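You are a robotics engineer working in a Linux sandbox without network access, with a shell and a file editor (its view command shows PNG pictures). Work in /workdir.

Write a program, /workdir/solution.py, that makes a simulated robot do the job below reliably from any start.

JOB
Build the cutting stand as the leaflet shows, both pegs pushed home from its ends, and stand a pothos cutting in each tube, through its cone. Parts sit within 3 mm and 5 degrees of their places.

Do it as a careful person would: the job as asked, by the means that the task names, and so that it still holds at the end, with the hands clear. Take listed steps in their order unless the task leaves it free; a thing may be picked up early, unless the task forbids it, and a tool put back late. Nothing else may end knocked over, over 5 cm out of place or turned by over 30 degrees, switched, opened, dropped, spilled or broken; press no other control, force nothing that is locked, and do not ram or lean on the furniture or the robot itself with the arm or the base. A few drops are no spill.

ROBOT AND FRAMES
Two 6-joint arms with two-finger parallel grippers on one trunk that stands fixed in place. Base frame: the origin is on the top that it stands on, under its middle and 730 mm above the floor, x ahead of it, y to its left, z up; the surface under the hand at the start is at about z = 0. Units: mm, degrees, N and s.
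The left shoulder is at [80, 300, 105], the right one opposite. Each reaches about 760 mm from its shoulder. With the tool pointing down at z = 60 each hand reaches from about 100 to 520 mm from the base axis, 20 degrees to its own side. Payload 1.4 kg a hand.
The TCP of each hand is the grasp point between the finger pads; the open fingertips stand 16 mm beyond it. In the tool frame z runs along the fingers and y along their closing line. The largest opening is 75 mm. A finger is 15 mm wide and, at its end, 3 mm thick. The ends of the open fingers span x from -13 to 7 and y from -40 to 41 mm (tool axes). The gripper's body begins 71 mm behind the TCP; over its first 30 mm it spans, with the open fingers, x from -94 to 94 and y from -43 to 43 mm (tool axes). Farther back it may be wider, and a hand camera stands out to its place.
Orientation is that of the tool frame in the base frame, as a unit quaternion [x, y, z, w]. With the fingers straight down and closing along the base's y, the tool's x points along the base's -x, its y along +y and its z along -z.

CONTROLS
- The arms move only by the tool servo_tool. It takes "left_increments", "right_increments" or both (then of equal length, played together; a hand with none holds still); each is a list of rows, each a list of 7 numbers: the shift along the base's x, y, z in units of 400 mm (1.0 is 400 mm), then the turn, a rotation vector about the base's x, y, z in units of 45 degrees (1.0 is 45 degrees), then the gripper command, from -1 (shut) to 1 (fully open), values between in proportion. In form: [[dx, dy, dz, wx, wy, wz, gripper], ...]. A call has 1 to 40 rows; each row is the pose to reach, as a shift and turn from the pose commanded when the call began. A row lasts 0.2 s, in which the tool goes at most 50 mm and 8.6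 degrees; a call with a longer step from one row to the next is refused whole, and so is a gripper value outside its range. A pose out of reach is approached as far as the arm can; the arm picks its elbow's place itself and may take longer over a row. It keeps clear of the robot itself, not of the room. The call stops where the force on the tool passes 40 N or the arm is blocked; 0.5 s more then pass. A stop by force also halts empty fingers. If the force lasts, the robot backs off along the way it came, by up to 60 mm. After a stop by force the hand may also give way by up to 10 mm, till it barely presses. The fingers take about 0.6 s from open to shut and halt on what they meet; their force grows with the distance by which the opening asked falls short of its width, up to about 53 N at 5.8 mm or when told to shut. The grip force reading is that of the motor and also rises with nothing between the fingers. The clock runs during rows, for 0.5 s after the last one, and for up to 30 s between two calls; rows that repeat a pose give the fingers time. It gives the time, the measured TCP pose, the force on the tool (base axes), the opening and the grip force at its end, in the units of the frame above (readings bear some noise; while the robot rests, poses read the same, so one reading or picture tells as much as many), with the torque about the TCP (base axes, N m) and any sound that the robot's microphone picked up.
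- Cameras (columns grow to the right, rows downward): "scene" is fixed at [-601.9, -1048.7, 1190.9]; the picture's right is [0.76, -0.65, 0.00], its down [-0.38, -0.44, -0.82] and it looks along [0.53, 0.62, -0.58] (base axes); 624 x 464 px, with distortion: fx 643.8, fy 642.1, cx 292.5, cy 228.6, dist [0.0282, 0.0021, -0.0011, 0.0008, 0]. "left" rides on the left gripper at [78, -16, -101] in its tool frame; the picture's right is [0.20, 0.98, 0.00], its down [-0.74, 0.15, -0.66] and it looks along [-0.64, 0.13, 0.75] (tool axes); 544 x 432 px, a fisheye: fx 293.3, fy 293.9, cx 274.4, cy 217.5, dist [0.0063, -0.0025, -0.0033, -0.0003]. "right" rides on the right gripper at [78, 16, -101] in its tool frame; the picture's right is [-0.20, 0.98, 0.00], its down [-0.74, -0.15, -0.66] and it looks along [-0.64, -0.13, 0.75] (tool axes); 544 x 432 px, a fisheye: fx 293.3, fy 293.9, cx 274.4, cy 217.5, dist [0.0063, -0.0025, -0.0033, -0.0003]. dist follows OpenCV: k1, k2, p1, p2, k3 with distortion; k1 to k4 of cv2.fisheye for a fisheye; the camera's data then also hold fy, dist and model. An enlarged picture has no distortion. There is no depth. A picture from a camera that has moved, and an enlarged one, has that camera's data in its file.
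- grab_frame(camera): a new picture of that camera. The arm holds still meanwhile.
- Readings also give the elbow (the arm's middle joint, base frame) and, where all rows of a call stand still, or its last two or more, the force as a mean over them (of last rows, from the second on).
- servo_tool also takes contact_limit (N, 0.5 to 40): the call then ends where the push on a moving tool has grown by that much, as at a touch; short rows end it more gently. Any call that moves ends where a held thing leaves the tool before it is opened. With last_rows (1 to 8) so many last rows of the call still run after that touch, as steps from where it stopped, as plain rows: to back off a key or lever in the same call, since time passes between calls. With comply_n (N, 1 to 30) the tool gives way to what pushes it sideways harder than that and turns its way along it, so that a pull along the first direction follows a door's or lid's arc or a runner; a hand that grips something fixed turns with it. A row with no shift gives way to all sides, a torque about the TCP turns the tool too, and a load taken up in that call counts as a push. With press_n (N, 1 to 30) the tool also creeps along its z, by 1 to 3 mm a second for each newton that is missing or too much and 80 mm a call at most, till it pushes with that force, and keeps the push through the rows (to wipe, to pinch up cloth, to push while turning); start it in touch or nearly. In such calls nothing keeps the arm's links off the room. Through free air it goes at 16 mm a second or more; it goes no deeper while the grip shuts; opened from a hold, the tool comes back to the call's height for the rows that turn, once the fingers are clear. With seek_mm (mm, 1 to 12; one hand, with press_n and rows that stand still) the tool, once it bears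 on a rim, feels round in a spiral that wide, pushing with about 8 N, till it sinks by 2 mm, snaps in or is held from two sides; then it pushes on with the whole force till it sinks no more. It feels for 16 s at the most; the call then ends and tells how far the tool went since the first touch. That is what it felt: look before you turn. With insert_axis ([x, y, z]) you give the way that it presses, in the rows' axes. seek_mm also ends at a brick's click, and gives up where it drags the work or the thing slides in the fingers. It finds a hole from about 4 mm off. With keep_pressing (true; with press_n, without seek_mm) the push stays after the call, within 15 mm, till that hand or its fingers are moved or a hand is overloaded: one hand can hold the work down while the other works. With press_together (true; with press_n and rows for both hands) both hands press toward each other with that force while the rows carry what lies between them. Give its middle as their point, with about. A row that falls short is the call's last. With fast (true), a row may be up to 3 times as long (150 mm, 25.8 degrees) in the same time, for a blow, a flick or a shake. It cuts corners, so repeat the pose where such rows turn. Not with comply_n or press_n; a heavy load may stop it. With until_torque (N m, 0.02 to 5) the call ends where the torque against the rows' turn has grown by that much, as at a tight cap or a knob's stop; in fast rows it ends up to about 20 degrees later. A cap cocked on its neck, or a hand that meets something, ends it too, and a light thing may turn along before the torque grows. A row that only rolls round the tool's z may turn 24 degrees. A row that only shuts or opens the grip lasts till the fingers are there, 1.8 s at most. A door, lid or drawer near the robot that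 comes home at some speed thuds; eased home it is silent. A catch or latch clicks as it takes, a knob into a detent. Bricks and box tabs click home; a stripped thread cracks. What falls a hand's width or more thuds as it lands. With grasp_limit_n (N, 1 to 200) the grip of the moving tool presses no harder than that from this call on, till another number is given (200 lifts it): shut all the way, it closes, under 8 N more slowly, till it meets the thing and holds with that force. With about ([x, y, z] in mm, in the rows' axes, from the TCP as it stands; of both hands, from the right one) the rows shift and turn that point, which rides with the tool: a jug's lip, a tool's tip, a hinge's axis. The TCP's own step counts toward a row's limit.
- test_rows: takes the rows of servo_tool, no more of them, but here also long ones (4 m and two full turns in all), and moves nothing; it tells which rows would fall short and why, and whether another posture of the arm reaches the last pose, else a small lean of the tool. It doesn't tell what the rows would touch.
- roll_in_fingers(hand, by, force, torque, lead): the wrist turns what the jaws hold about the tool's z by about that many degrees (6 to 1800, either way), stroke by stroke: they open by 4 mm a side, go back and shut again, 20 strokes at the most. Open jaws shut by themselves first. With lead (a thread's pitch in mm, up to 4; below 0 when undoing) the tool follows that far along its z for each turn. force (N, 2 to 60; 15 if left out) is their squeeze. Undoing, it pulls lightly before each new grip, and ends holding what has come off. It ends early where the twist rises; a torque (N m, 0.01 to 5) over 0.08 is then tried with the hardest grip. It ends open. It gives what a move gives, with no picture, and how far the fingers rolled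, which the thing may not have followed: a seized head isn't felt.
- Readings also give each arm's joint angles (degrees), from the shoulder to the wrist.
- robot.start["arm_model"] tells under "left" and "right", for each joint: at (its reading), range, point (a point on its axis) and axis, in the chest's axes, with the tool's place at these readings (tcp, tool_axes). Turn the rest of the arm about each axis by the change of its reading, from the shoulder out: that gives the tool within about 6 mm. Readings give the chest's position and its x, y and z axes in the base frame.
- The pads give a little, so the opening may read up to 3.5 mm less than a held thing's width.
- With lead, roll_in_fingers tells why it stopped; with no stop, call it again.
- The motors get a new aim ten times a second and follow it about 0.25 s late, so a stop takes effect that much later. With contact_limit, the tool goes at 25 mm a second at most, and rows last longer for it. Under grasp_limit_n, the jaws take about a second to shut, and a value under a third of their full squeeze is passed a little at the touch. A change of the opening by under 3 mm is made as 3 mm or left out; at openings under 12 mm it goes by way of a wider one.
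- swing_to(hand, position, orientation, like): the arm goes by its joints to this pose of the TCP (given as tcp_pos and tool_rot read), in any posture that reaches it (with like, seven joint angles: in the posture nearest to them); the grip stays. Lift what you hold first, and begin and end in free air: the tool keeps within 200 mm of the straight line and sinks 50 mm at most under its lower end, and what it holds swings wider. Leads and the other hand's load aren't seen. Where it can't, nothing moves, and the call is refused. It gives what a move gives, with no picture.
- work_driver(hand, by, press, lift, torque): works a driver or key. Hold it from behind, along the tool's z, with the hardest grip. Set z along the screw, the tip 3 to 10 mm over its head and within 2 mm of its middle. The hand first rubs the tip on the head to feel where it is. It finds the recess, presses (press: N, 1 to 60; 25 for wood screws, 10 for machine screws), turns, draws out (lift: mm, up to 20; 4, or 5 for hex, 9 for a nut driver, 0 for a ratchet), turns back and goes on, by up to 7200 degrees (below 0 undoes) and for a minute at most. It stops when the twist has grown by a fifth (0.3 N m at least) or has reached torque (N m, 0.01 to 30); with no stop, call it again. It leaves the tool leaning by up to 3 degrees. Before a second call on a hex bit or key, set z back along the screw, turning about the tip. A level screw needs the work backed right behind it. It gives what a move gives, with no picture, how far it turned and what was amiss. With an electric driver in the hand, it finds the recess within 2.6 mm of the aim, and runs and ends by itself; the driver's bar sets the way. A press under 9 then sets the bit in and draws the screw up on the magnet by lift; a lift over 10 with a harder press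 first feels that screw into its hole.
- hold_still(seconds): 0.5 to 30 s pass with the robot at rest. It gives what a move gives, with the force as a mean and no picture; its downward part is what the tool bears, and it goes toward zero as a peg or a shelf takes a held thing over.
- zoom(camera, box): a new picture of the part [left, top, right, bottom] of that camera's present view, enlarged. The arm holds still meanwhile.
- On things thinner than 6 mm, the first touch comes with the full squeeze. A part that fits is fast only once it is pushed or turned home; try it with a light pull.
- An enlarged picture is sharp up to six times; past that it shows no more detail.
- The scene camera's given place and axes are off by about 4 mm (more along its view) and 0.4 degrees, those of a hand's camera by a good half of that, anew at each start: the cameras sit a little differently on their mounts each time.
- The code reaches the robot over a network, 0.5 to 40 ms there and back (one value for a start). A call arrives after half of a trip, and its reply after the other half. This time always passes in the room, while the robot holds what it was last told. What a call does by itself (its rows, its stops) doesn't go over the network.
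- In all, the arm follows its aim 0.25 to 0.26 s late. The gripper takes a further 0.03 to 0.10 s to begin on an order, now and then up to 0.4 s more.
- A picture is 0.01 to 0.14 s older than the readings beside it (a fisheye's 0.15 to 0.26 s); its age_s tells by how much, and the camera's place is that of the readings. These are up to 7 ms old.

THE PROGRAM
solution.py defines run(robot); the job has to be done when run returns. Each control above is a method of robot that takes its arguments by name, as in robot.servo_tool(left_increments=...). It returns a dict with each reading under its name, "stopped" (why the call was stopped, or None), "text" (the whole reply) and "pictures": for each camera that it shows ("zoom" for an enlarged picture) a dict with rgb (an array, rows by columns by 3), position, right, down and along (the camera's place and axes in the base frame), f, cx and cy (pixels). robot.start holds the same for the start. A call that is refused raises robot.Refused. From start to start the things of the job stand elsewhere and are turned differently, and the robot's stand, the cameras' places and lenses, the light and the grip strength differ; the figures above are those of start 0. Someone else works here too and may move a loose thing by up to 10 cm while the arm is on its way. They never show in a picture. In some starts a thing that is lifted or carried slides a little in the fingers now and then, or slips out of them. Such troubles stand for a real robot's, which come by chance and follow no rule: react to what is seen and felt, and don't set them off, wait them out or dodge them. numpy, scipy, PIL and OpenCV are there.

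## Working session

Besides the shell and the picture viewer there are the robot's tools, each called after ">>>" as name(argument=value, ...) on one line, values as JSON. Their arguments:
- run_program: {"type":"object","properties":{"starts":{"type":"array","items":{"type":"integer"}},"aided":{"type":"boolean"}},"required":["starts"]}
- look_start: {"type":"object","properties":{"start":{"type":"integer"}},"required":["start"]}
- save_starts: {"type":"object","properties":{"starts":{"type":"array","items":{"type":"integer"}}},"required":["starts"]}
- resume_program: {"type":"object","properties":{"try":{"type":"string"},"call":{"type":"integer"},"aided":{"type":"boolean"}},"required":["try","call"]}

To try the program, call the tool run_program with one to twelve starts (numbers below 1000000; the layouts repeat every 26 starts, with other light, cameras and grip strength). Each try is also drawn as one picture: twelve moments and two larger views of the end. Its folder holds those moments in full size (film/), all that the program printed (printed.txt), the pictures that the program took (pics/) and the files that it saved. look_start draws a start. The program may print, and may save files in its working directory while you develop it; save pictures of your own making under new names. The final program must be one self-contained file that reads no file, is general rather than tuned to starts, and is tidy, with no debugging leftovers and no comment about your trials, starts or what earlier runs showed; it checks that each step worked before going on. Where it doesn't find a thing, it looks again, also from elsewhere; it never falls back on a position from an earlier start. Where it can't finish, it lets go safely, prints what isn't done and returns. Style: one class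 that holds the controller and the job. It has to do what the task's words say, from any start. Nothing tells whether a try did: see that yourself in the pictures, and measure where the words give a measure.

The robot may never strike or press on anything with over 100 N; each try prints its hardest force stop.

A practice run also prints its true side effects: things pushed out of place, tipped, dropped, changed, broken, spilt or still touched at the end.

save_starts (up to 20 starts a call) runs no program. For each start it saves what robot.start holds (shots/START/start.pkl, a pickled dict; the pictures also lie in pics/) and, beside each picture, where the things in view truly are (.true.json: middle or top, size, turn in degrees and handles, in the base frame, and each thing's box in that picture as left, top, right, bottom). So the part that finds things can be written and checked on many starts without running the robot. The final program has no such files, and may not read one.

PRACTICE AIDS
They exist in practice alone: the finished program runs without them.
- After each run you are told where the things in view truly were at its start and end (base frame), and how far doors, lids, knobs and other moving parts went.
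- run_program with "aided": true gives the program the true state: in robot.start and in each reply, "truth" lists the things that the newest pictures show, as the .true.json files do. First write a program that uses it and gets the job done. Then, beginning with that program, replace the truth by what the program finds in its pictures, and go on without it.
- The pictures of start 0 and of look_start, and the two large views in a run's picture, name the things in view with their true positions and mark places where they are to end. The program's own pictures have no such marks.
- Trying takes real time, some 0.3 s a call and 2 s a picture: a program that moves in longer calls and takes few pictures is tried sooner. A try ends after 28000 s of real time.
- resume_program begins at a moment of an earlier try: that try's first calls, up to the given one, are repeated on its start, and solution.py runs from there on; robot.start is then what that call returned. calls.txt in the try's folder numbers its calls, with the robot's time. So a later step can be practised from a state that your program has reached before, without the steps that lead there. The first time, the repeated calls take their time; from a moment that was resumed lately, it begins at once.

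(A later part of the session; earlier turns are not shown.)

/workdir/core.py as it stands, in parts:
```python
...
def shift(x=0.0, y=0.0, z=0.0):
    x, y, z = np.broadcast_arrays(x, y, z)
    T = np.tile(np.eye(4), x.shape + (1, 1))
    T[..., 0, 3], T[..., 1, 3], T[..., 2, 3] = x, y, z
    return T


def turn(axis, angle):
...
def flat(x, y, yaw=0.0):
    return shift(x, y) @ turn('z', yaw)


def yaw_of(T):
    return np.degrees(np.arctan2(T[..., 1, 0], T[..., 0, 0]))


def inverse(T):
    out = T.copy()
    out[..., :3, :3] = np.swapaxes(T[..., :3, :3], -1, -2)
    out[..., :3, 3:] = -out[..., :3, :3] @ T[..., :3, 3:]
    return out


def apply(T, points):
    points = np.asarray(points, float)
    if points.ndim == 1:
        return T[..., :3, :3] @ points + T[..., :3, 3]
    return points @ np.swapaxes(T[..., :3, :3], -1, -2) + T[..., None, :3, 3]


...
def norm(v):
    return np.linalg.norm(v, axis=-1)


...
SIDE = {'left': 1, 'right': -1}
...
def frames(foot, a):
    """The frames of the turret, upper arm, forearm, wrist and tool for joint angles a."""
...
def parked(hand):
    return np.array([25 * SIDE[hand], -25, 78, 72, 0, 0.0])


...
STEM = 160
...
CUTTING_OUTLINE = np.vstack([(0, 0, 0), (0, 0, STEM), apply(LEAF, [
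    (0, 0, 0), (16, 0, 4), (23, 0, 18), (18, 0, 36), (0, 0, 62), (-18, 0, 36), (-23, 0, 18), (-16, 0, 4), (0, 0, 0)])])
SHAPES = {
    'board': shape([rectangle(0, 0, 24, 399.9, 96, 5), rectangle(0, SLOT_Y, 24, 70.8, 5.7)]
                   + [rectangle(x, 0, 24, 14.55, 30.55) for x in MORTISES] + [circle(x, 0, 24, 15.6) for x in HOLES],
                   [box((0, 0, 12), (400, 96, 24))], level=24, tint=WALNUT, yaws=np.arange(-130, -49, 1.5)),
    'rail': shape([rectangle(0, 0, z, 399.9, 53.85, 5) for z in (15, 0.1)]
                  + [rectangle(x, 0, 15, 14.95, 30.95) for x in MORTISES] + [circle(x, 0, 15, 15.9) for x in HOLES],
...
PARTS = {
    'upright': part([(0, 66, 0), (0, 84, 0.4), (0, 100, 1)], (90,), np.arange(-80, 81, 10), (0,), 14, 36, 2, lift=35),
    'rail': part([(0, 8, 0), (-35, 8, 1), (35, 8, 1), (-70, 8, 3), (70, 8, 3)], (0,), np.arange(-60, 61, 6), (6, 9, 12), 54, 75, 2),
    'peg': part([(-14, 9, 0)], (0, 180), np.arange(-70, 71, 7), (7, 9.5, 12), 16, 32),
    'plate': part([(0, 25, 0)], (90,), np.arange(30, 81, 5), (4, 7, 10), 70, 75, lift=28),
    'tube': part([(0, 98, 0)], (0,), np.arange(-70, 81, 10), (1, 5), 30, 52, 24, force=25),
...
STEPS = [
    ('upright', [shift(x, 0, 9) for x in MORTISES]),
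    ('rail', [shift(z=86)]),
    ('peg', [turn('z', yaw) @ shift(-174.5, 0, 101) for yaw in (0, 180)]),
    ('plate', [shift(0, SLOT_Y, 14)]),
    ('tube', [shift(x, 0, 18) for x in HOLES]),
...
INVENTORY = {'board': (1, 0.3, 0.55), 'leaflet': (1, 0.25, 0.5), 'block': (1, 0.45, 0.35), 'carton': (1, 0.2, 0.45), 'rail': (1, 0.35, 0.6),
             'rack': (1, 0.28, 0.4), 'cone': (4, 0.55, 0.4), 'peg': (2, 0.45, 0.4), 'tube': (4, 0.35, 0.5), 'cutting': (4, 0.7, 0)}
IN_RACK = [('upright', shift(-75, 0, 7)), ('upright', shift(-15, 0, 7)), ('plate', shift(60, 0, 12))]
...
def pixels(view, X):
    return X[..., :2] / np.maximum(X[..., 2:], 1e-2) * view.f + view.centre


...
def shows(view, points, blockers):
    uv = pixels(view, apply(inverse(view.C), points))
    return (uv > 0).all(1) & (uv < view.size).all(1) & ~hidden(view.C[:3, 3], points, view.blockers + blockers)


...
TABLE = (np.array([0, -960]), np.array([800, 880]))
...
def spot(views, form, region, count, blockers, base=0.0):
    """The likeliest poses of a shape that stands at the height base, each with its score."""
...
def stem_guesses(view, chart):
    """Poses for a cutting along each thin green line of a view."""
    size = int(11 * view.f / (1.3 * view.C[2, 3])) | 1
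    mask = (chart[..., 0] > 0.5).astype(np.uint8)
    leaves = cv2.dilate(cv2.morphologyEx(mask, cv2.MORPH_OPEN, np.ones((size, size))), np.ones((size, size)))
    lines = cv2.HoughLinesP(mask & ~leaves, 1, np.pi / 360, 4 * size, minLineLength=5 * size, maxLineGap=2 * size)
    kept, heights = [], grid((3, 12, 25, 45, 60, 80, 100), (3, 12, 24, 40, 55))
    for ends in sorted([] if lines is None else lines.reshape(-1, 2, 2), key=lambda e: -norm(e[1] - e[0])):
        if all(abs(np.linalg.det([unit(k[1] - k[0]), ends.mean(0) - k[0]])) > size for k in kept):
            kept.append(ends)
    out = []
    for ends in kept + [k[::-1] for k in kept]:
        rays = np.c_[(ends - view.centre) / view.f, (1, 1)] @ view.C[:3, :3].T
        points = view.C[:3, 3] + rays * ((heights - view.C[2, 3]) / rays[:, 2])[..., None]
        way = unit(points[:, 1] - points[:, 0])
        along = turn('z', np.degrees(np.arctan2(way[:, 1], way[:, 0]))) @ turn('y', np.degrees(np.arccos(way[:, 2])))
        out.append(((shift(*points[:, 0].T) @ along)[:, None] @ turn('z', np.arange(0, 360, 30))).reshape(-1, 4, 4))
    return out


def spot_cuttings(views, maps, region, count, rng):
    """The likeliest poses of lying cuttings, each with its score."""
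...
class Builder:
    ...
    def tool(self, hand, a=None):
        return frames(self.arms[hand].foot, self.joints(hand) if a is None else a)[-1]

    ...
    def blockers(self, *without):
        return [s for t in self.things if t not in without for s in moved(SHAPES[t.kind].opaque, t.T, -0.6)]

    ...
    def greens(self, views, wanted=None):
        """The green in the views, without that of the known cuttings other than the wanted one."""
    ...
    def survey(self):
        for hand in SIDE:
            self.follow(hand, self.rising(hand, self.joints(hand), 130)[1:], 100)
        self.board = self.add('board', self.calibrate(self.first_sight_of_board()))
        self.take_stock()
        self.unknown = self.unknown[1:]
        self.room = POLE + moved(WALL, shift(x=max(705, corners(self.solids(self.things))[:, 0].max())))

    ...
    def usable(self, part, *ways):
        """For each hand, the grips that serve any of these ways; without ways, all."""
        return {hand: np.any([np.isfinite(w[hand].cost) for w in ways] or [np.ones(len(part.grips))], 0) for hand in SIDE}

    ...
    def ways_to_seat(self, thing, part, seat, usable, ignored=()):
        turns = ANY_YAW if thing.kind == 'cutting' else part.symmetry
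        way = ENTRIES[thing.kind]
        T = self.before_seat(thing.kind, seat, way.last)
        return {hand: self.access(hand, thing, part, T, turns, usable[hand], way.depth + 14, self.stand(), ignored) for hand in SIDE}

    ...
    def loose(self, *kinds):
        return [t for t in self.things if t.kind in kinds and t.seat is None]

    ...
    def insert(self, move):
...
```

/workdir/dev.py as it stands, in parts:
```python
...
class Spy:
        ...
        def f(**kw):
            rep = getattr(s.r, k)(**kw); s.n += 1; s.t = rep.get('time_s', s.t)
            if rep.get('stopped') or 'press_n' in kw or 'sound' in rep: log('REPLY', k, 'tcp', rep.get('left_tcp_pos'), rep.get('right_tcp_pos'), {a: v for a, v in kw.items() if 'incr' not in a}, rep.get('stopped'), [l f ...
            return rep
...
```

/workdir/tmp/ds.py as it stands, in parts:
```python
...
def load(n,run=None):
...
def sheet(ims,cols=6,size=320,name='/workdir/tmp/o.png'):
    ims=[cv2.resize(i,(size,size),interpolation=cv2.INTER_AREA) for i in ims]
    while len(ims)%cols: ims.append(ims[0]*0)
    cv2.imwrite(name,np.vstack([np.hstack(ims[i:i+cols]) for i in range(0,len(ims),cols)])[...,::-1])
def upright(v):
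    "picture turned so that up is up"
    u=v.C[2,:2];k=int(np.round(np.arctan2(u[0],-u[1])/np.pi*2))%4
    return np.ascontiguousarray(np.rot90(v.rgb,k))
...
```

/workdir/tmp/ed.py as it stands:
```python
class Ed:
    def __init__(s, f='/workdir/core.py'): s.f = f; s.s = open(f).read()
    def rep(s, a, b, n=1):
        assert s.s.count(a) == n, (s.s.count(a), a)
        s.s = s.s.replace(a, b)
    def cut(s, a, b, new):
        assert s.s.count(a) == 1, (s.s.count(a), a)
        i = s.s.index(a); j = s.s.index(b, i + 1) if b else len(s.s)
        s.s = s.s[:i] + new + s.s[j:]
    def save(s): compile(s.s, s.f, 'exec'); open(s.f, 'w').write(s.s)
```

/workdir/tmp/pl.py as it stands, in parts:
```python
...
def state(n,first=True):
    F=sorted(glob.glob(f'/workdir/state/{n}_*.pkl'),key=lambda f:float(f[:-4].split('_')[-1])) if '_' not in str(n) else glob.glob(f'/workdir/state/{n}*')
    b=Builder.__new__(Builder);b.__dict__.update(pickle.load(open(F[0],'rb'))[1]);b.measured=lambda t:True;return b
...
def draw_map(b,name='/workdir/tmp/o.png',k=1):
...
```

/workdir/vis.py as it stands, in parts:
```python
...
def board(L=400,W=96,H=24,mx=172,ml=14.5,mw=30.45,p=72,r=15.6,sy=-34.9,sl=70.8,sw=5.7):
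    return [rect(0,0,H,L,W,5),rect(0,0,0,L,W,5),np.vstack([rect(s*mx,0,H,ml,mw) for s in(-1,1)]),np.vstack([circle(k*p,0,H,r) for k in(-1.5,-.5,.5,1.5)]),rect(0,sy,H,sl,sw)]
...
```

View /workdir/runs/025_start45/map.png

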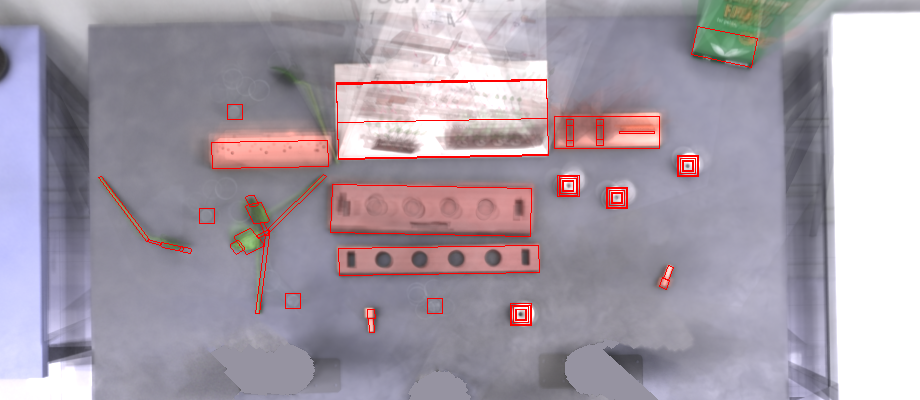

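View /workdir/runs/025_start51/map.png

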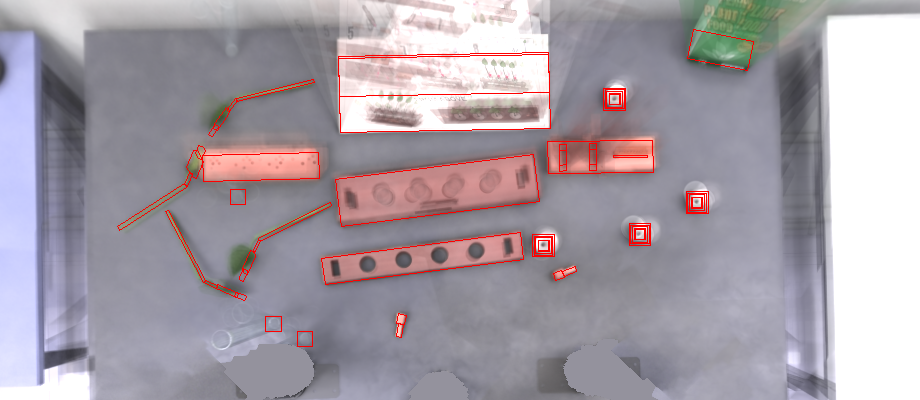

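```bash
cd /workdir/tmp && mkdir -p st && cat > mkst.py <<'E'
from ds import *
import json
CON={26:[(418,-428),(146,23),(294,-330)],29:[(352,-555),(676,-554),(329,-758)],31:[(217,-438),(246,-343),(380,-501)],32:[(165,84),(305,-227),(686,-31)],37:[(397,-528),(684,-463),(86,-124)],41:[(392,-312),(301,-384),(429,-539)]}
for n in [1,2,4,7,8,9,10,13,26,29,31,32,37,38,40,41,42,43,44,45,46,48,49,50,51]:
    F=sorted(glob.glob(f'/workdir/state/{n}_*.pkl'),key=lambda f:float(f[:-4].split('_')[-1]))
    d=pickle.load(open(F[0],'rb'))[1]
    tr=json.load(open(f'/workdir/shots/{n%26}/pics/000_scene.true.json'))
    tr=tr if isinstance(tr,list) else tr['things']
    tb=[t for t in tr if 'board' in t['name']][0]
    fix=d['board'].T@inverse(flat(*tb['centre'][:2],tb['yaw']))
    if abs(yaw_of(fix))>90: fix=d['board'].T@inverse(flat(*tb['centre'][:2],tb['yaw']+180))
    cones=[apply(fix,np.array(t['centre']))[:2].round() for t in tr if 'cone' in t['name']]
    print(n,n%26,'mine',[t.T[:2,3].round() for t in d['things'] if t.kind=='cone'],'true',cones, {k:sum(t.kind==k for t in d['things']) for k in INVENTORY if sum(t.kind==k for t in d['things'])!=INVENTORY[k][0]})
    pickle.dump((0,d),open(f'st/{n%26}.pkl','wb'))
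E
python3 mkst.py | sed 's/array//g;s/\. *\]/]/g' | cut -c1-230
```

```text
1 1 mine [([ 339., -267]), ([ 456., -122]), ([ 397., -345]), ([122., -86])] true [([ 338., -266]), ([ 455., -122]), ([ 396., -345])] {}
2 2 mine [([ 479., -253]), ([ 417., -355]), ([ 648., -346]), ([ 416., -455])] true [([ 479., -254]), ([ 416., -455]), ([ 416., -353])] {}
4 4 mine [([ 418., -559]), ([ 338., -380]), ([ 386., -480]), ([ 179., -388])] true [([ 337., -381]), ([ 417., -559]), ([ 179., -387])] {}
7 7 mine [([176., -82]), ([ 702., -294]), ([ 174., -243]), ([ 305., -196])] true [([ 305., -196]), ([ 174., -243]), ([ 702., -294])] {}
8 8 mine [([ 575., -349]), ([ 379., -397]), ([ 372., -251]), ([ 216., -368])] true [([ 576., -350]), ([ 377., -396]), ([ 215., -367])] {}
9 9 mine [([181., -77]), ([ 413., -535]), ([ 155., -223]), ([ 249., -546])] true [([180., -79]), ([ 416., -536]), ([ 155., -224])] {}
10 10 mine [([ 135., -172]), ([ 374., -401]), ([ 382., -493]), ([ 220., -492])] true [([ 383., -495]), ([ 135., -174]), ([ 221., -495])] {}
13 13 mine [([  66., -129]), ([ 637., -230]), ([ 295., -481]), ([ 312., -360])] true [([ 638., -230]), ([ 296., -482]), ([ 313., -361])] {}
26 0 mine [([ 604., -166]), ([ 424., -426]), ([138.,  18]), ([ 660., -100])] true [([ 426., -421]), ([143.,  23]), ([ 300., -326])] {}
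29 3 mine [([ 706., -538]), ([ 310., -682]), ([ 356., -758]), ([668., -52])] true [([ 367., -545]), ([ 691., -535]), ([ 349., -748])] {}
31 5 mine [([ 252., -356]), ([ 618., -362]), ([ 222., -446]), ([650., 154])] true [([ 219., -436]), ([ 247., -340]), ([ 382., -498])] {}
32 6 mine [([ 300., -240]), ([692., -32]), ([154.,  84]), ([386., -42])] true [([159.,  83]), ([ 296., -229]), ([679., -36])] {}
37 11 mine [([ 672., -482]), ([  66., -132]), ([ 378., -542]), ([678., 154])] true [([ 368., -534]), ([ 657., -477]), ([  68., -122])] {}
38 12 mine [([ 272., -338]), ([ 294., -428]), ([ 308., -604]), ([ 376., -502])] true [([ 267., -327]), ([ 372., -490]), ([ 287., -415])] {}
40 14 mine [([ 314., -272]), ([ 624., -382]), ([ 296., -352]), ([124.,   6])] true [([130.,   7]), ([ 309., -259]), ([ 616., -373])] {}
41 15 mine [([ 304., -406]), ([ 426., -556]), ([ 314., -194]), ([ 558., -420])] true [([ 393., -319]), ([ 302., -390]), ([ 428., -546])] {}
42 16 mine [([ 388., -746]), ([ 228., -716]), ([ 146., -594]), ([ 306., -514])] true [([ 153., -587]), ([ 231., -705]), ([ 308., -506])] {}
43 17 mine [([ 135., -179]), ([ 289., -257]), ([ 453., -542]), ([ 365., -338])] true [([ 290., -257]), ([ 455., -542]), ([ 367., -339])] {}
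44 18 mine [([ 632., -566]), ([ 153., -485]), ([  85., -500]), ([ 406., -647])] true [([  86., -502]), ([ 153., -486]), ([ 408., -647])] {}
45 19 mine [([ 170., -162]), ([ 428., -257]), ([ 468., -496]), ([ 404., -354])] true [([ 427., -256]), ([ 467., -495]), ([ 170., -161])] {'cutting': 3}
46 20 mine [([ 542., -590]), ([ 346., -442]), ([ 253., -461]), ([  65., -466])] true [([ 541., -591]), ([ 251., -460]), ([  65., -467])] {}
48 22 mine [([  86., -459]), ([ 604., -516]), ([ 373., -678]), ([ 375., -479])] true [([  82., -457]), ([ 370., -677]), ([ 601., -517])] {}
49 23 mine [([ 73., -56]), ([ 552., -330]), ([ 251., -356]), ([ 344., -420])] true [([ 549., -333]), ([ 74., -53]), ([ 342., -419])] {}
50 24 mine [([578., -90]), ([ 256., -140]), ([ 389., -231]), ([ 289., -350])] true [([578., -90]), ([ 256., -140]), ([ 288., -349])] {}
51 25 mine [([ 601., -349]), ([ 309., -207]), ([ 395., -514]), ([ 331., -400])] true [([ 394., -514]), ([ 601., -350]), ([ 308., -206])] {'tube': 3}
```

```bash
cd /workdir/tmp && cat > mkst2.py <<'E'
from ds import *
C={0:[(426,-421),(143,23),(300,-326),(250,-520)],3:[(367,-545),(691,-535),(349,-748),(310,-672)],5:[(219,-436),(247,-340),(382,-498),(618,-362)],6:[(159,83),(296,-229),(679,-36),(330,-400)],11:[(368,-534),(657,-477),(68,-122),(300,-420)],15:[(393,-319),(302,-390),(428,-546),(314,-194)]}
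for n,c in C.items():
    d=pickle.load(open(f'st/{n}.pkl','rb'))[1]
    for t,p in zip([t for t in d['things'] if t.kind=='cone'],c): t.T=flat(*p)
    pickle.dump((0,d),open(f'st/{n}.pkl','wb'))
E
python3 mkst2.py
cat >> ds.py <<'E'
def unkeep(f):
    tag,n,V,args=pickle.load(open(f,'rb'))
    for v in V:
        v.rgb=cv2.imdecode(v.image,1);v.image=v.rgb.astype(np.uint16)*64
    return V,args
E
sed -i "s#F=sorted(glob.glob(f'/workdir/state/{n}_\*.pkl').*#F=[f'/workdir/tmp/st/{n}.pkl'] if '_' not in str(n) else glob.glob(f'/workdir/state/{n}*')#" pl.py
cat > s1.py <<'E'
from pl import *
ims=[]
for n,l,P in ((51,25,np.array([704,416,50.])),(45,19,np.array([570,260,30.]))):
    V,_=unkeep(f'/workdir/runs/025_start{n}/survey.pkl');b=state(l)
    S=[v for v in V if shows(v,P[None],[])[0]]
    S.sort(key=lambda v:norm(v.C[:3,3]-P));print(n,len(S),[(v.C[:3,3].round()) for v in S[:6]])
    for v in S[:5]:
        uv=pixels(v,apply(inverse(v.C),P));r=int(130*v.f/norm(v.C[:3,3]-P))
        w=Record(**v.__dict__);w.rgb=cv2.getRectSubPix(v.rgb,(2*r,2*r),tuple(uv.tolist()));ims.append(upright(w))
    if n==51: print([(T[:2,3],s) for T,s in spot(V,SHAPES['tube'],TABLE,8,b.blockers())])
    else:
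        b.rng=np.random.default_rng(0);print([(T[:3,3],T[:3,2],s) for T,s in spot_cuttings(V,b.greens(V),TABLE,2,b.rng)])
sheet(ims,5,300)
E
python3 s1.py
```

```text
51 14 [array([382., 399., 392.]), array([419., 207., 424.]), array([382., 502., 479.]), array([309., 450., 494.]), array([261., 382., 497.]), array([302., 309., 526.])]
[(array([152., 332.]), np.float32(0.6247579)), (array([242.,  34.]), np.float32(0.55500996)), (array([406., 404.]), np.float32(0.5504596)), (array([122., 268.]), np.float32(0.52067673)), (array([ 328., -520.]), np.float32(0.33112836)), (array([698., 416.]), np.float32(0.31239766)), (array([284.,  50.]), np.float32(0.30960828)), (array([398.,  26.]), np.float32(0.2929496))]
45 12 [array([376., 405., 396.]), array([351., 614., 316.]), array([411., 272., 531.]), array([240., 562., 331.]), array([296., 316., 534.]), array([254., 385., 503.])]
[(array([624.4, 274. ,  25.7]), array([-0.9, -0.4, -0.1]), np.float64(0.5212947415192332)), (array([661. , 922.2,  12. ]), array([-0.1,  0.1,  1. ]), np.float64(0.5279680671603161))]
```

View /workdir/tmp/o.png

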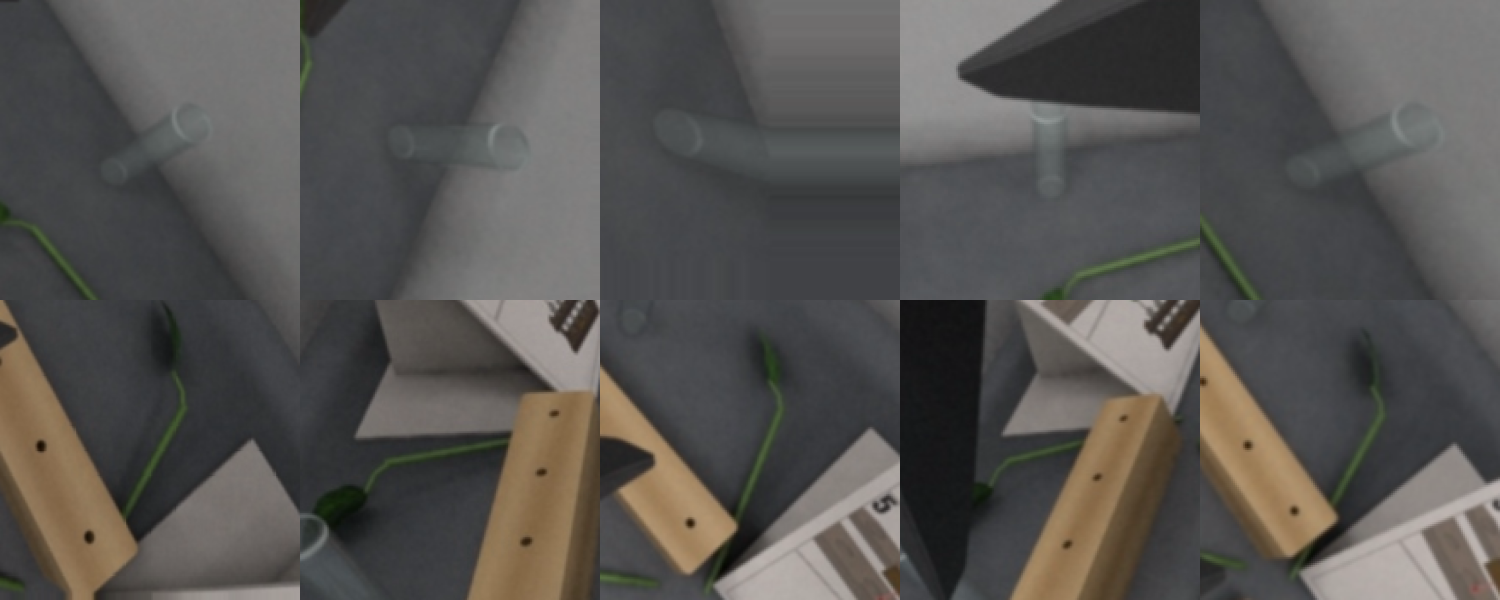

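```bash
cd /workdir/runs/025_start47 && ls | head; tail -3 calls.txt | cut -c1-600; tail -30 log.txt | head -12 | cut -c1-150; ls ../025_start45/ | head -30
```

```text
calls.txt
film
film.png
k001.pkl
k002.pkl
k003.pkl
k004.pkl
log.txt
pics
printed.txt
173 289.1 s servo_tool
174 290.1 s hold_still
175 290.1 s zoom
             ~~~~~~~~~~~~~~^^^^^^^^^^^^^^^^^^^^^^^^^^^^^^^^^^^^^^^^
  File "solution.py", line 1301, in sightings
    found = locate(self.close_views(nearer_hand(points), points, 3, blockers), form, found.T, 4, STANDING, blockers)
                   ~~~~~~~~~~~~~~~~^^^^^^^^^^^^^^^^^^^^^^^^^^^^^^^^^^^^^^^^^^
  File "solution.py", line 1178, in close_views
    return [self.look(hand, points) for _ in self.tour(hand, list(a[chosen]))]
                                             ~~~~~~~~~^^^^^^^^^^^^^^^^^^^^^^^
  File "solution.py", line 1133, in tour
    if self.go(hand, postures.pop(int(np.argmin([abs(a - here).max() for a in postures])))):
       ~~~~~~~^^^^^^^^^^^^^^^^^^^^^^^^^^^^^^^^^^^^^^^^^^^^^^^^^^^^^^^^^^^^^^^^^^^^^^^^^^^^^
  File "solution.py", line 1811, in g
    r = f(self, *a, **k); m = show(self, r, *a, **k)
calls.txt
film
film.png
k001.pkl
k002.pkl
k003.pkl
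log.txt
map.png
pics
printed.txt
solution.py
survey.pkl
v001_board.jpg
v002_board.jpg
v003_board.jpg
v004_board.jpg
```

```bash
cd /workdir/tmp && python3 - <<'E'
import sys; sys.path.insert(0,'/workdir/tmp')
from ed import Ed
e=Ed()
e.rep("return np.array([25 * SIDE[hand], -25, 78, 72, 0, 0.0])","return np.array([70 * SIDE[hand], -8, 62, 75, 0, 0.0])")
e.rep("'tube': (4, 0.35, 0.5)","'tube': (4, 0.25, 0.5)")
e.rep("""        out.append(((shift(*points[:, 0].T) @ along)[:, None] @ turn('z', np.arange(0, 360, 30))).reshape(-1, 4, 4))
""","""        poses = np.vstack([shift(*points[:, 0].T) @ along, shift(*points[:, 1].T) @ along @ shift(z=-STEM)])
        poses = (poses[:, None] @ turn('z', np.arange(0, 360, 30))).reshape(-1, 4, 4)
        out.append(poses[apply(poses, CUTTING_OUTLINE)[..., 2].min(1) > -12])
""")
e.save()
from pl import *
b=state(1)
for h in SIDE: print([F[:3,3].round() for F in frames(b.arms[h].foot,parked(h))], b.tool(h,parked(h))[:3,2])
E
python3 s1.py | tail -1; (timeout 560 python3 pl.py 0 1 2 3 4 5 6 7 8 9 10 11 > a.txt 2>&1 & timeout 560 python3 pl.py 12 13 14 15 16 17 18 19 20 22 23 24 25 > b.txt 2>&1; wait) ; cat a.txt b.txt | sed 's/array//g;s/\. *\]/]/g' | cut -c1-420
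```

```text
[array([ 59., 299., 104.]), array([ 66., 318., 104.]), array([ 50., 283., 366.]), array([103., 436., 559.]), array([160., 586., 375.])] [ 0.3  0.7 -0.6]
[array([  59., -300.,  104.]), array([  65., -319.,  105.]), array([  49., -284.,  366.]), array([ 102., -438.,  559.]), array([ 159., -587.,  374.])] [ 0.3 -0.7 -0.6]
[(array([468.5, 206.9,   0.1]), array([0.9, 0.4, 0.2]), np.float64(0.7439495324980804)), (array([661. , 922.2,  12. ]), array([-0.1,  0.1,  1. ]), np.float64(0.5279680671603161))]
0 tube14 [248. 318.   0] l c2.9 RELAY [284. 540] lean 20 | tube15 [177. 309.  -0] r c2.9 RELAY [159. 198] lean 70 | tube15 [161. 199.   0] r c2.7 RELAY [203. 346] lean 80 | peg11 [ 163. -136.   -0] r c3.8 RELAY [ 268. -231] lean 0 | peg11 [ 268. -231.    0] r c3.8 RELAY [ 336. -224] lean 0 | peg11 [ 341. -223.    0] r c3.8 RELAY [ 316. -233] lean 0 | tube12 [368. 397.   0] l c2.5 RELAY [355. 439] lean 30 | peg11 [ 31
1 peg15 [207. 293.  -0] l c4.4 RELAY [202. 232] lean 7 | peg15 [200. 232.   0] l c3.7 RELAY [251. 273] lean 0 | peg15 [252. 279.   0] l c3.7 RELAY [232. 381] lean 0 | peg15 [230. 380.   0] l c3.7 RELAY [219. 429] lean 0 | peg15 [217. 431.   0] l c3.7 RELAY [215. 468] lean 7 | peg15 [214. 467.   0] l c3.7 RELAY [242. 387] lean 0 | peg15 [244. 390.   0] l c3.7 RELAY [237. 401] lean 0 | peg15 [237. 399.   0] l c3.7 RELA
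2 NONE | STUCK cutting [(21, ([556., 440.,  14])), (23, ([690., 423.,   2]))]
3 NONE | STUCK peg [(10, ([ 434., -623.,    0]))]
4 NONE | STUCK cutting [(21, ([486.,  63.,   0]))]
5 plate9 [ 522. -444.   12] r c8.6 RELAY [208. -81] lean 30 | ok 37s worst 3s
6 cutting15 [297. 777.   2] l c3.5 RELAY [224. 421] lean 75 | cutting15 [225. 420.   5] l c4.2 RELAY [267. 556] lean 90 | cutting15 [267. 557.   5] l c3.1 RELAY [282. 548] lean 120 | cutting15 [282. 546.   5] l c3.0 RELAY [262. 554] lean 120 | cutting15 [263. 554.   5] l c3.0 RELAY [241. 562] lean 120 | cutting15 [240. 561.   5] l c2.9 RELAY [227. 562] lean 135 | cutting15 [229. 564.   5] l c3.1 RELAY [211. 584] lean
7 cutting21 [439. 510.   2] l c8.6 RELAY [277. -66] lean 135 | ok 49s worst 4s
8 peg15 [ 241. -270.    0] r c10.5 RELAY [193. -43] lean 7 | NONE | STUCK cutting [(21, ([441., 490.,   1]))]
9 peg14 [ 451. -334.   -0] r c13.6 RELAY [ 241. -144] lean 28 | peg15 [498. 472.   0] l c10.3 RELAY [267. -51] lean 21 | cutting22 [371. 185.   4] l c3.4 RELAY [336. 310] lean 90 | ok 17s worst 2s
10 peg15 [ 467. -562.    0] r c4.7 RELAY [ 334. -583] lean 7 | peg15 [ 334. -583.    0] r c4.1 RELAY [ 271. -588] lean 7 | peg15 [ 269. -590.    0] r c3.9 RELAY [ 314. -598] lean 7 | peg15 [ 313. -598.    0] r c3.9 RELAY [ 299. -567] lean 7 | peg15 [ 300. -568.    0] r c4.0 RELAY [ 362. -582] lean 7 | peg15 [ 363. -579.    0] r c4.2 RELAY [ 323. -579] lean 7 | peg15 [ 319. -579.    0] r c4.1 RELAY [ 293. -577] lean 0
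11 cutting18 [679. 178.   0] l c5.6 RELAY [352. 347] lean 90 | ok 14s worst 2s
12 cutting16 [686. 424.   2] l c6.7 RELAY [295.   3] lean 60 | ok 20s worst 6s
13 NONE | STUCK peg [(14, ([149., 281.,  -0]))]
14 peg10 [165.  68.  -0] l c3.8 RELAY [257.  81] lean 7 | peg10 [258.  81.   0] l c3.7 RELAY [213.  82] lean 7 | peg10 [212.  84.   0] l c3.8 RELAY [261.  90] lean 7 | peg10 [262.  93.   0] l c3.8 RELAY [257. 152] lean 7 | peg10 [256. 150.   0] l c3.8 RELAY [263. 135] lean 7 | peg10 [265. 134.   0] l c3.8 RELAY [224. 102] lean 7 | peg10 [226. 102.   0] l c3.8 RELAY [225. 147] lean 0 | peg10 [222. 146.   0] l c3.8 REL
15 NONE | STUCK upright [(7, ([ 597., -335.,    7]))]
16 peg10 [188. -58.  -0] l c10.2 RELAY [167. -81] lean 7 | NONE | STUCK peg [(11, ([ 681., -578.,   -0]))]
17 peg15 [ 353. -448.    0] r c3.9 RELAY [ 303. -453] lean 0 | peg15 [ 304. -456.    0] r c3.8 RELAY [ 327. -435] lean 0 | peg15 [ 327. -433.    0] r c4.5 RELAY [ 288. -422] lean 7 | peg15 [ 285. -425.    0] r c3.8 RELAY [ 296. -428] lean 0 | peg15 [ 298. -431.    0] r c3.8 RELAY [ 281. -447] lean 7 | peg15 [ 279. -444.    0] r c3.7 RELAY [ 332. -443] lean 7 | peg15 [ 332. -441.    0] r c3.8 RELAY [ 350. -475] lean 7
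18 cutting23 [231. 182.   5] l c3.1 RELAY [319. 312] lean 90 | peg15 [287. 167.   0] l c8.7 RELAY [358. 164] lean 0 | NONE | STUCK cone [(10, ([ 632., -566.,    0]))]
19 plate9 [ 535. -395.   12] r c3.8 RELAY [ 315. -410] lean 30 | plate9 [ 315. -410.    0] r c3.3 RELAY [ 322. -494] lean 30 | plate9 [ 323. -493.    0] r c3.3 RELAY [ 309. -502] lean 30 | plate9 [ 307. -502.    0] r c3.2 RELAY [ 360. -532] lean 30 | plate9 [ 361. -530.    0] r c3.1 RELAY [ 336. -486] lean 30 | plate9 [ 337. -487.    0] r c3.3 RELAY [ 279. -485] lean 30 | plate9 [ 280. -482.    0] r c3.1 RELAY [ 334.
20 peg14 [ 314. -192.    0] r c10.6 RELAY [260. -60] lean 42 | NONE | STUCK cutting [(21, ([451., 352.,   1])), (22, ([193.,  -1.,   4]))]
22 NONE | STUCK cutting [(20, ([333., 458.,   3])), (21, ([375., 279.,   2])), (23, ([658., 182.,   2]))]
23 cutting23 [468. 432.   3] l c3.6 RELAY [269. 573] lean 75 | plate9 [ 458. -440.   12] r c8.8 RELAY [199. -95] lean 30 | NONE | STUCK cutting [(21, ([396., 263.,   3]))]
24 peg15 [316. 478.  -0] l c14.2 RELAY [246.   2] lean 49 | cone10 [578. -90.  -0] r c5.6 RELAY [223.  -0] lean 40 | NONE | STUCK cutting [(21, ([535., 607.,   0])), (22, ([410., 554.,   3]))]
25 peg15 [ 254. -251.   -0] r c3.9 RELAY [ 289. -305] lean 0 | peg15 [ 290. -306.    0] r c3.7 RELAY [ 235. -287] lean 0 | peg15 [ 233. -289.    0] r c3.8 RELAY [ 255. -305] lean 0 | peg15 [ 256. -308.    0] r c3.8 RELAY [ 254. -329] lean 0 | peg15 [ 258. -328.    0] r c3.7 RELAY [ 299. -308] lean 7 | peg15 [ 297. -309.    0] r c3.7 RELAY [ 261. -292] lean 7 | peg15 [ 260. -292.    0] r c3.8 RELAY [ 205. -359] lean 0
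```

```bash
cd /workdir/tmp && cat > seats.py <<'E'
from pl import *
L=[n for n in range(26) if n!=21]
def table(n,kinds):
    b=state(n);out=[]
    for kind,seats in STEPS:
        things=b.loose(kind);row=[]
        for seat,t in zip(seats,things+things):
            if kind in kinds:
                ign=[o for o in b.things if o.seat is None and o.kind in ('peg','tube','cone','cutting') and o is not t]
                w=b.ways_to_seat(t,PARTS[kind],seat,b.usable(PARTS[kind]),ign)
                row.append('/'.join(f'{np.isfinite(w[h].cost).sum()}' for h in SIDE))
            if t.seat is None: t.T=b.board.T@seat@(turn('z',90) if kind=='cutting' else np.eye(4));t.seat=seat;t.host=b.board
        if row: out.append(kind[:3]+' '+' '.join(row))
    lf=[t for t in b.things if t.kind=='leaflet'][0]
    print(f'{n:2d} B({b.board.T[0,3]:.0f},{b.board.T[1,3]:.0f},{yaw_of(b.board.T):.0f}) L{apply(inverse(b.board.T),lf.T[:3,3])[:2].round().astype(int)}',' | '.join(out),flush=True)
if __name__=='__main__':
    for n in L: table(n,sys.argv[1:] or list(PARTS))
E
python3 seats.py; python3 - <<'E'
from pl import *
ims=[]
for n in range(26):
    if n==21: continue
    im=draw_map(state(n),None)[:780,:1560];cv2.putText(im,str(n),(20,700),0,3,(0,0,0),4);ims.append(cv2.resize(cv2.erode(im,np.ones((2,2))),(640,320),interpolation=cv2.INTER_AREA))
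ims+=[ims[0]*0]*2
cv2.imwrite('o.png',np.vstack([np.hstack(ims[i:i+3]) for i in range(0,15,3)]));cv2.imwrite('o2.png',np.vstack([np.hstack(ims[i:i+3]) for i in range(15,27,3)]))
E
```

```text
 0 B(382,109,-90) L[  8 109] upr 24/0 16/21 | rai 150/24 | peg 6/0 9/48 | pla 6/6 | tub 13/6 13/7 13/8 11/11 | con 26/8 26/12 23/19 25/25 | cut 217/301 361/328 265/334 289/289
 1 B(428,137,-88) L[-13  89] upr 22/0 16/18 | rai 152/6 | peg 0/0 6/42 | pla 6/6 | tub 13/4 13/6 12/7 11/9 | con 25/6 23/8 22/15 19/17 | cut 265/292 265/301 361/328 217/208
 2 B(368,-73,-91) L[-26 176] upr 22/14 1/24 | rai 50/150 | peg 52/9 0/36 | pla 6/6 | tub 12/11 10/12 8/13 7/13 | con 24/25 24/24 17/24 10/26 | cut 289/313 313/289 232/289 301/337
 3 B(432,-253,-88) L[ 4 72] upr 14/21 0/23 | rai 0/22 | peg 14/15 0/15 | pla 0/6 | tub 7/10 6/11 1/11 0/10 | con 8/20 6/19 2/19 0/20 | cut 313/217 274/217 144/217 0/337
 4 B(395,-104,-90) L[ 14 130] upr 21/17 0/24 | rai 24/162 | peg 50/9 0/26 | pla 6/6 | tub 11/11 8/13 7/13 6/11 | con 24/24 20/20 11/24 8/26 | cut 289/289 256/289 328/361 301/241
 5 B(394,-33,-94) L[ 2 84] upr 21/8 5/23 | rai 54/86 | peg 40/3 0/38 | pla 6/6 | tub 12/8 11/10 9/12 7/12 | con 23/20 20/23 20/22 13/23 | cut 361/280 217/313 352/265 328/289
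 6 B(408,247,-90) L[ -2 142] upr 22/0 22/16 | rai 136/0 | peg 19/0 15/17 | pla 6/0 | tub 12/0 13/4 12/6 12/7 | con 22/1 23/4 22/8 21/11 | cut 337/0 265/239 265/301 313/328
 7 B(406,52,-90) L[ 25 139] upr 22/1 13/22 | rai 108/38 | peg 11/0 3/49 | pla 6/6 | tub 13/7 12/8 11/10 9/11 | con 24/8 22/20 20/21 20/22 | cut 289/313 313/280 217/289 208/361
 8 B(357,11,-88) L[-22 144] upr 26/7 16/24 | rai 85/72 | peg 56/3 3/41 | pla 6/6 | tub 13/8 13/10 10/11 8/12 | con 27/15 28/23 25/24 16/22 | cut 289/304 361/289 289/289 208/313
 9 B(407,-59,-97) L[ -7 134] upr 21/9 3/23 | rai 29/83 | peg 26/3 0/35 | pla 6/6 | tub 11/8 9/10 8/13 7/12 | con 23/17 16/24 18/24 13/23 | cut 337/352 312/337 376/289 313/337
10 B(453,-158,-94) L[-12  77] upr 17/15 0/22 | rai 0/109 | peg 30/6 0/0 | pla 6/6 | tub 8/10 7/11 6/11 3/10 | con 11/16 9/19 6/20 3/21 | cut 328/289 313/289 301/217 239/241
11 B(374,-39,-92) L[-14 121] upr 22/10 5/24 | rai 54/107 | peg 51/6 0/52 | pla 6/6 | tub 13/9 11/11 8/13 7/13 | con 24/23 24/25 19/26 11/26 | cut 313/286 289/361 286/265 328/361
12 B(397,-200,-92) L[-13 142] upr 19/22 0/25 | rai 3/182 | peg 20/14 0/25 | pla 6/6 | tub 8/12 7/13 6/12 1/11 | con 19/20 8/24 6/24 2/25 | cut 328/289 301/337 292/217 187/241
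13 B(366,1,-90) L[-35 125] upr 23/16 7/22 | rai 73/68 | peg 45/3 3/43 | pla 6/6 | tub 12/9 11/10 10/11 8/12 | con 24/21 25/23 24/25 15/22 | cut 289/280 289/289 289/313 304/313
14 B(440,39,-88) L[18 96] upr 21/2 7/20 | rai 69/33 | peg 0/0 0/35 | pla 6/6 | tub 11/7 11/8 9/9 8/11 | con 21/8 21/12 14/16 15/20 | cut 289/313 289/328 286/263 328/290
15 B(407,-63,-91) L[ 3 76] upr 21/12 1/22 | rai 33/95 | peg 42/3 0/0 | pla 6/6 | tub 11/9 10/11 8/12 7/13 | con 23/21 19/24 15/20 8/21 | cut 313/262 361/289 328/313 301/289
16 B(412,-270,-93) L[ 34 110] upr 14/23 0/24 | rai 0/155 | peg 14/17 0/20 | pla 0/6 | tub 7/12 6/11 1/12 0/10 | con 9/20 6/24 2/23 0/24 | cut 313/289 292/217 166/217 0/337
17 B(434,-61,-83) L[ 7 93] upr 21/12 0/23 | rai 24/81 | peg 50/3 0/0 | pla 6/6 | tub 11/8 8/10 7/10 6/9 | con 25/16 19/18 11/20 8/21 | cut 289/304 286/289 328/217 301/217
18 B(383,-262,-91) L[ 11 146] upr 15/22 0/23 | rai 0/172 | peg 17/15 0/25 | pla 0/6 | tub 7/12 6/13 3/12 0/11 | con 10/24 8/24 3/23 0/24 | cut 328/361 301/217 239/217 0/337
19 B(379,17,-91) L[ 21 107] upr 23/7 9/23 | rai 87/63 | peg 44/0 3/51 | pla 6/6 | tub 13/9 12/9 11/11 8/13 | con 27/13 23/21 25/25 19/22 | cut 361/304 217/289 289/313 280/289
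20 B(399,-158,-92) L[ 35 105] upr 20/20 0/25 | rai 6/182 | peg 42/12 0/22 | pla 6/6 | tub 9/11 7/13 6/12 4/11 | con 20/20 13/23 8/24 5/25 | cut 358/217 328/361 301/217 239/289
22 B(361,-203,-91) L[-20 126] upr 20/20 0/25 | rai 6/160 | peg 20/14 0/18 | pla 6/6 | tub 8/12 7/12 6/11 3/10 | con 18/22 14/21 8/21 2/22 | cut 256/241 313/361 301/217 239/313
23 B(349,-75,-90) L[-24 118] upr 23/28 1/25 | rai 54/128 | peg 55/9 0/33 | pla 6/6 | tub 12/11 10/13 9/13 7/13 | con 26/24 25/28 19/28 12/26 | cut 361/289 289/361 208/289 301/361
24 B(385,134,-90) L[-53 153] upr 23/0 20/20 | rai 170/19 | peg 5/0 12/42 | pla 6/6 | tub 13/6 13/7 12/8 11/10 | con 25/6 24/10 22/17 24/23 | cut 289/301 289/328 313/328 289/337
25 B(419,5,-83) L[ 30 117] upr 23/8 5/21 | rai 56/77 | peg 56/0 0/0 | pla 6/6 | tub 13/8 11/9 8/11 7/9 | con 26/13 24/16 20/19 10/22 | cut 337/304 289/262 286/289 280/265
```

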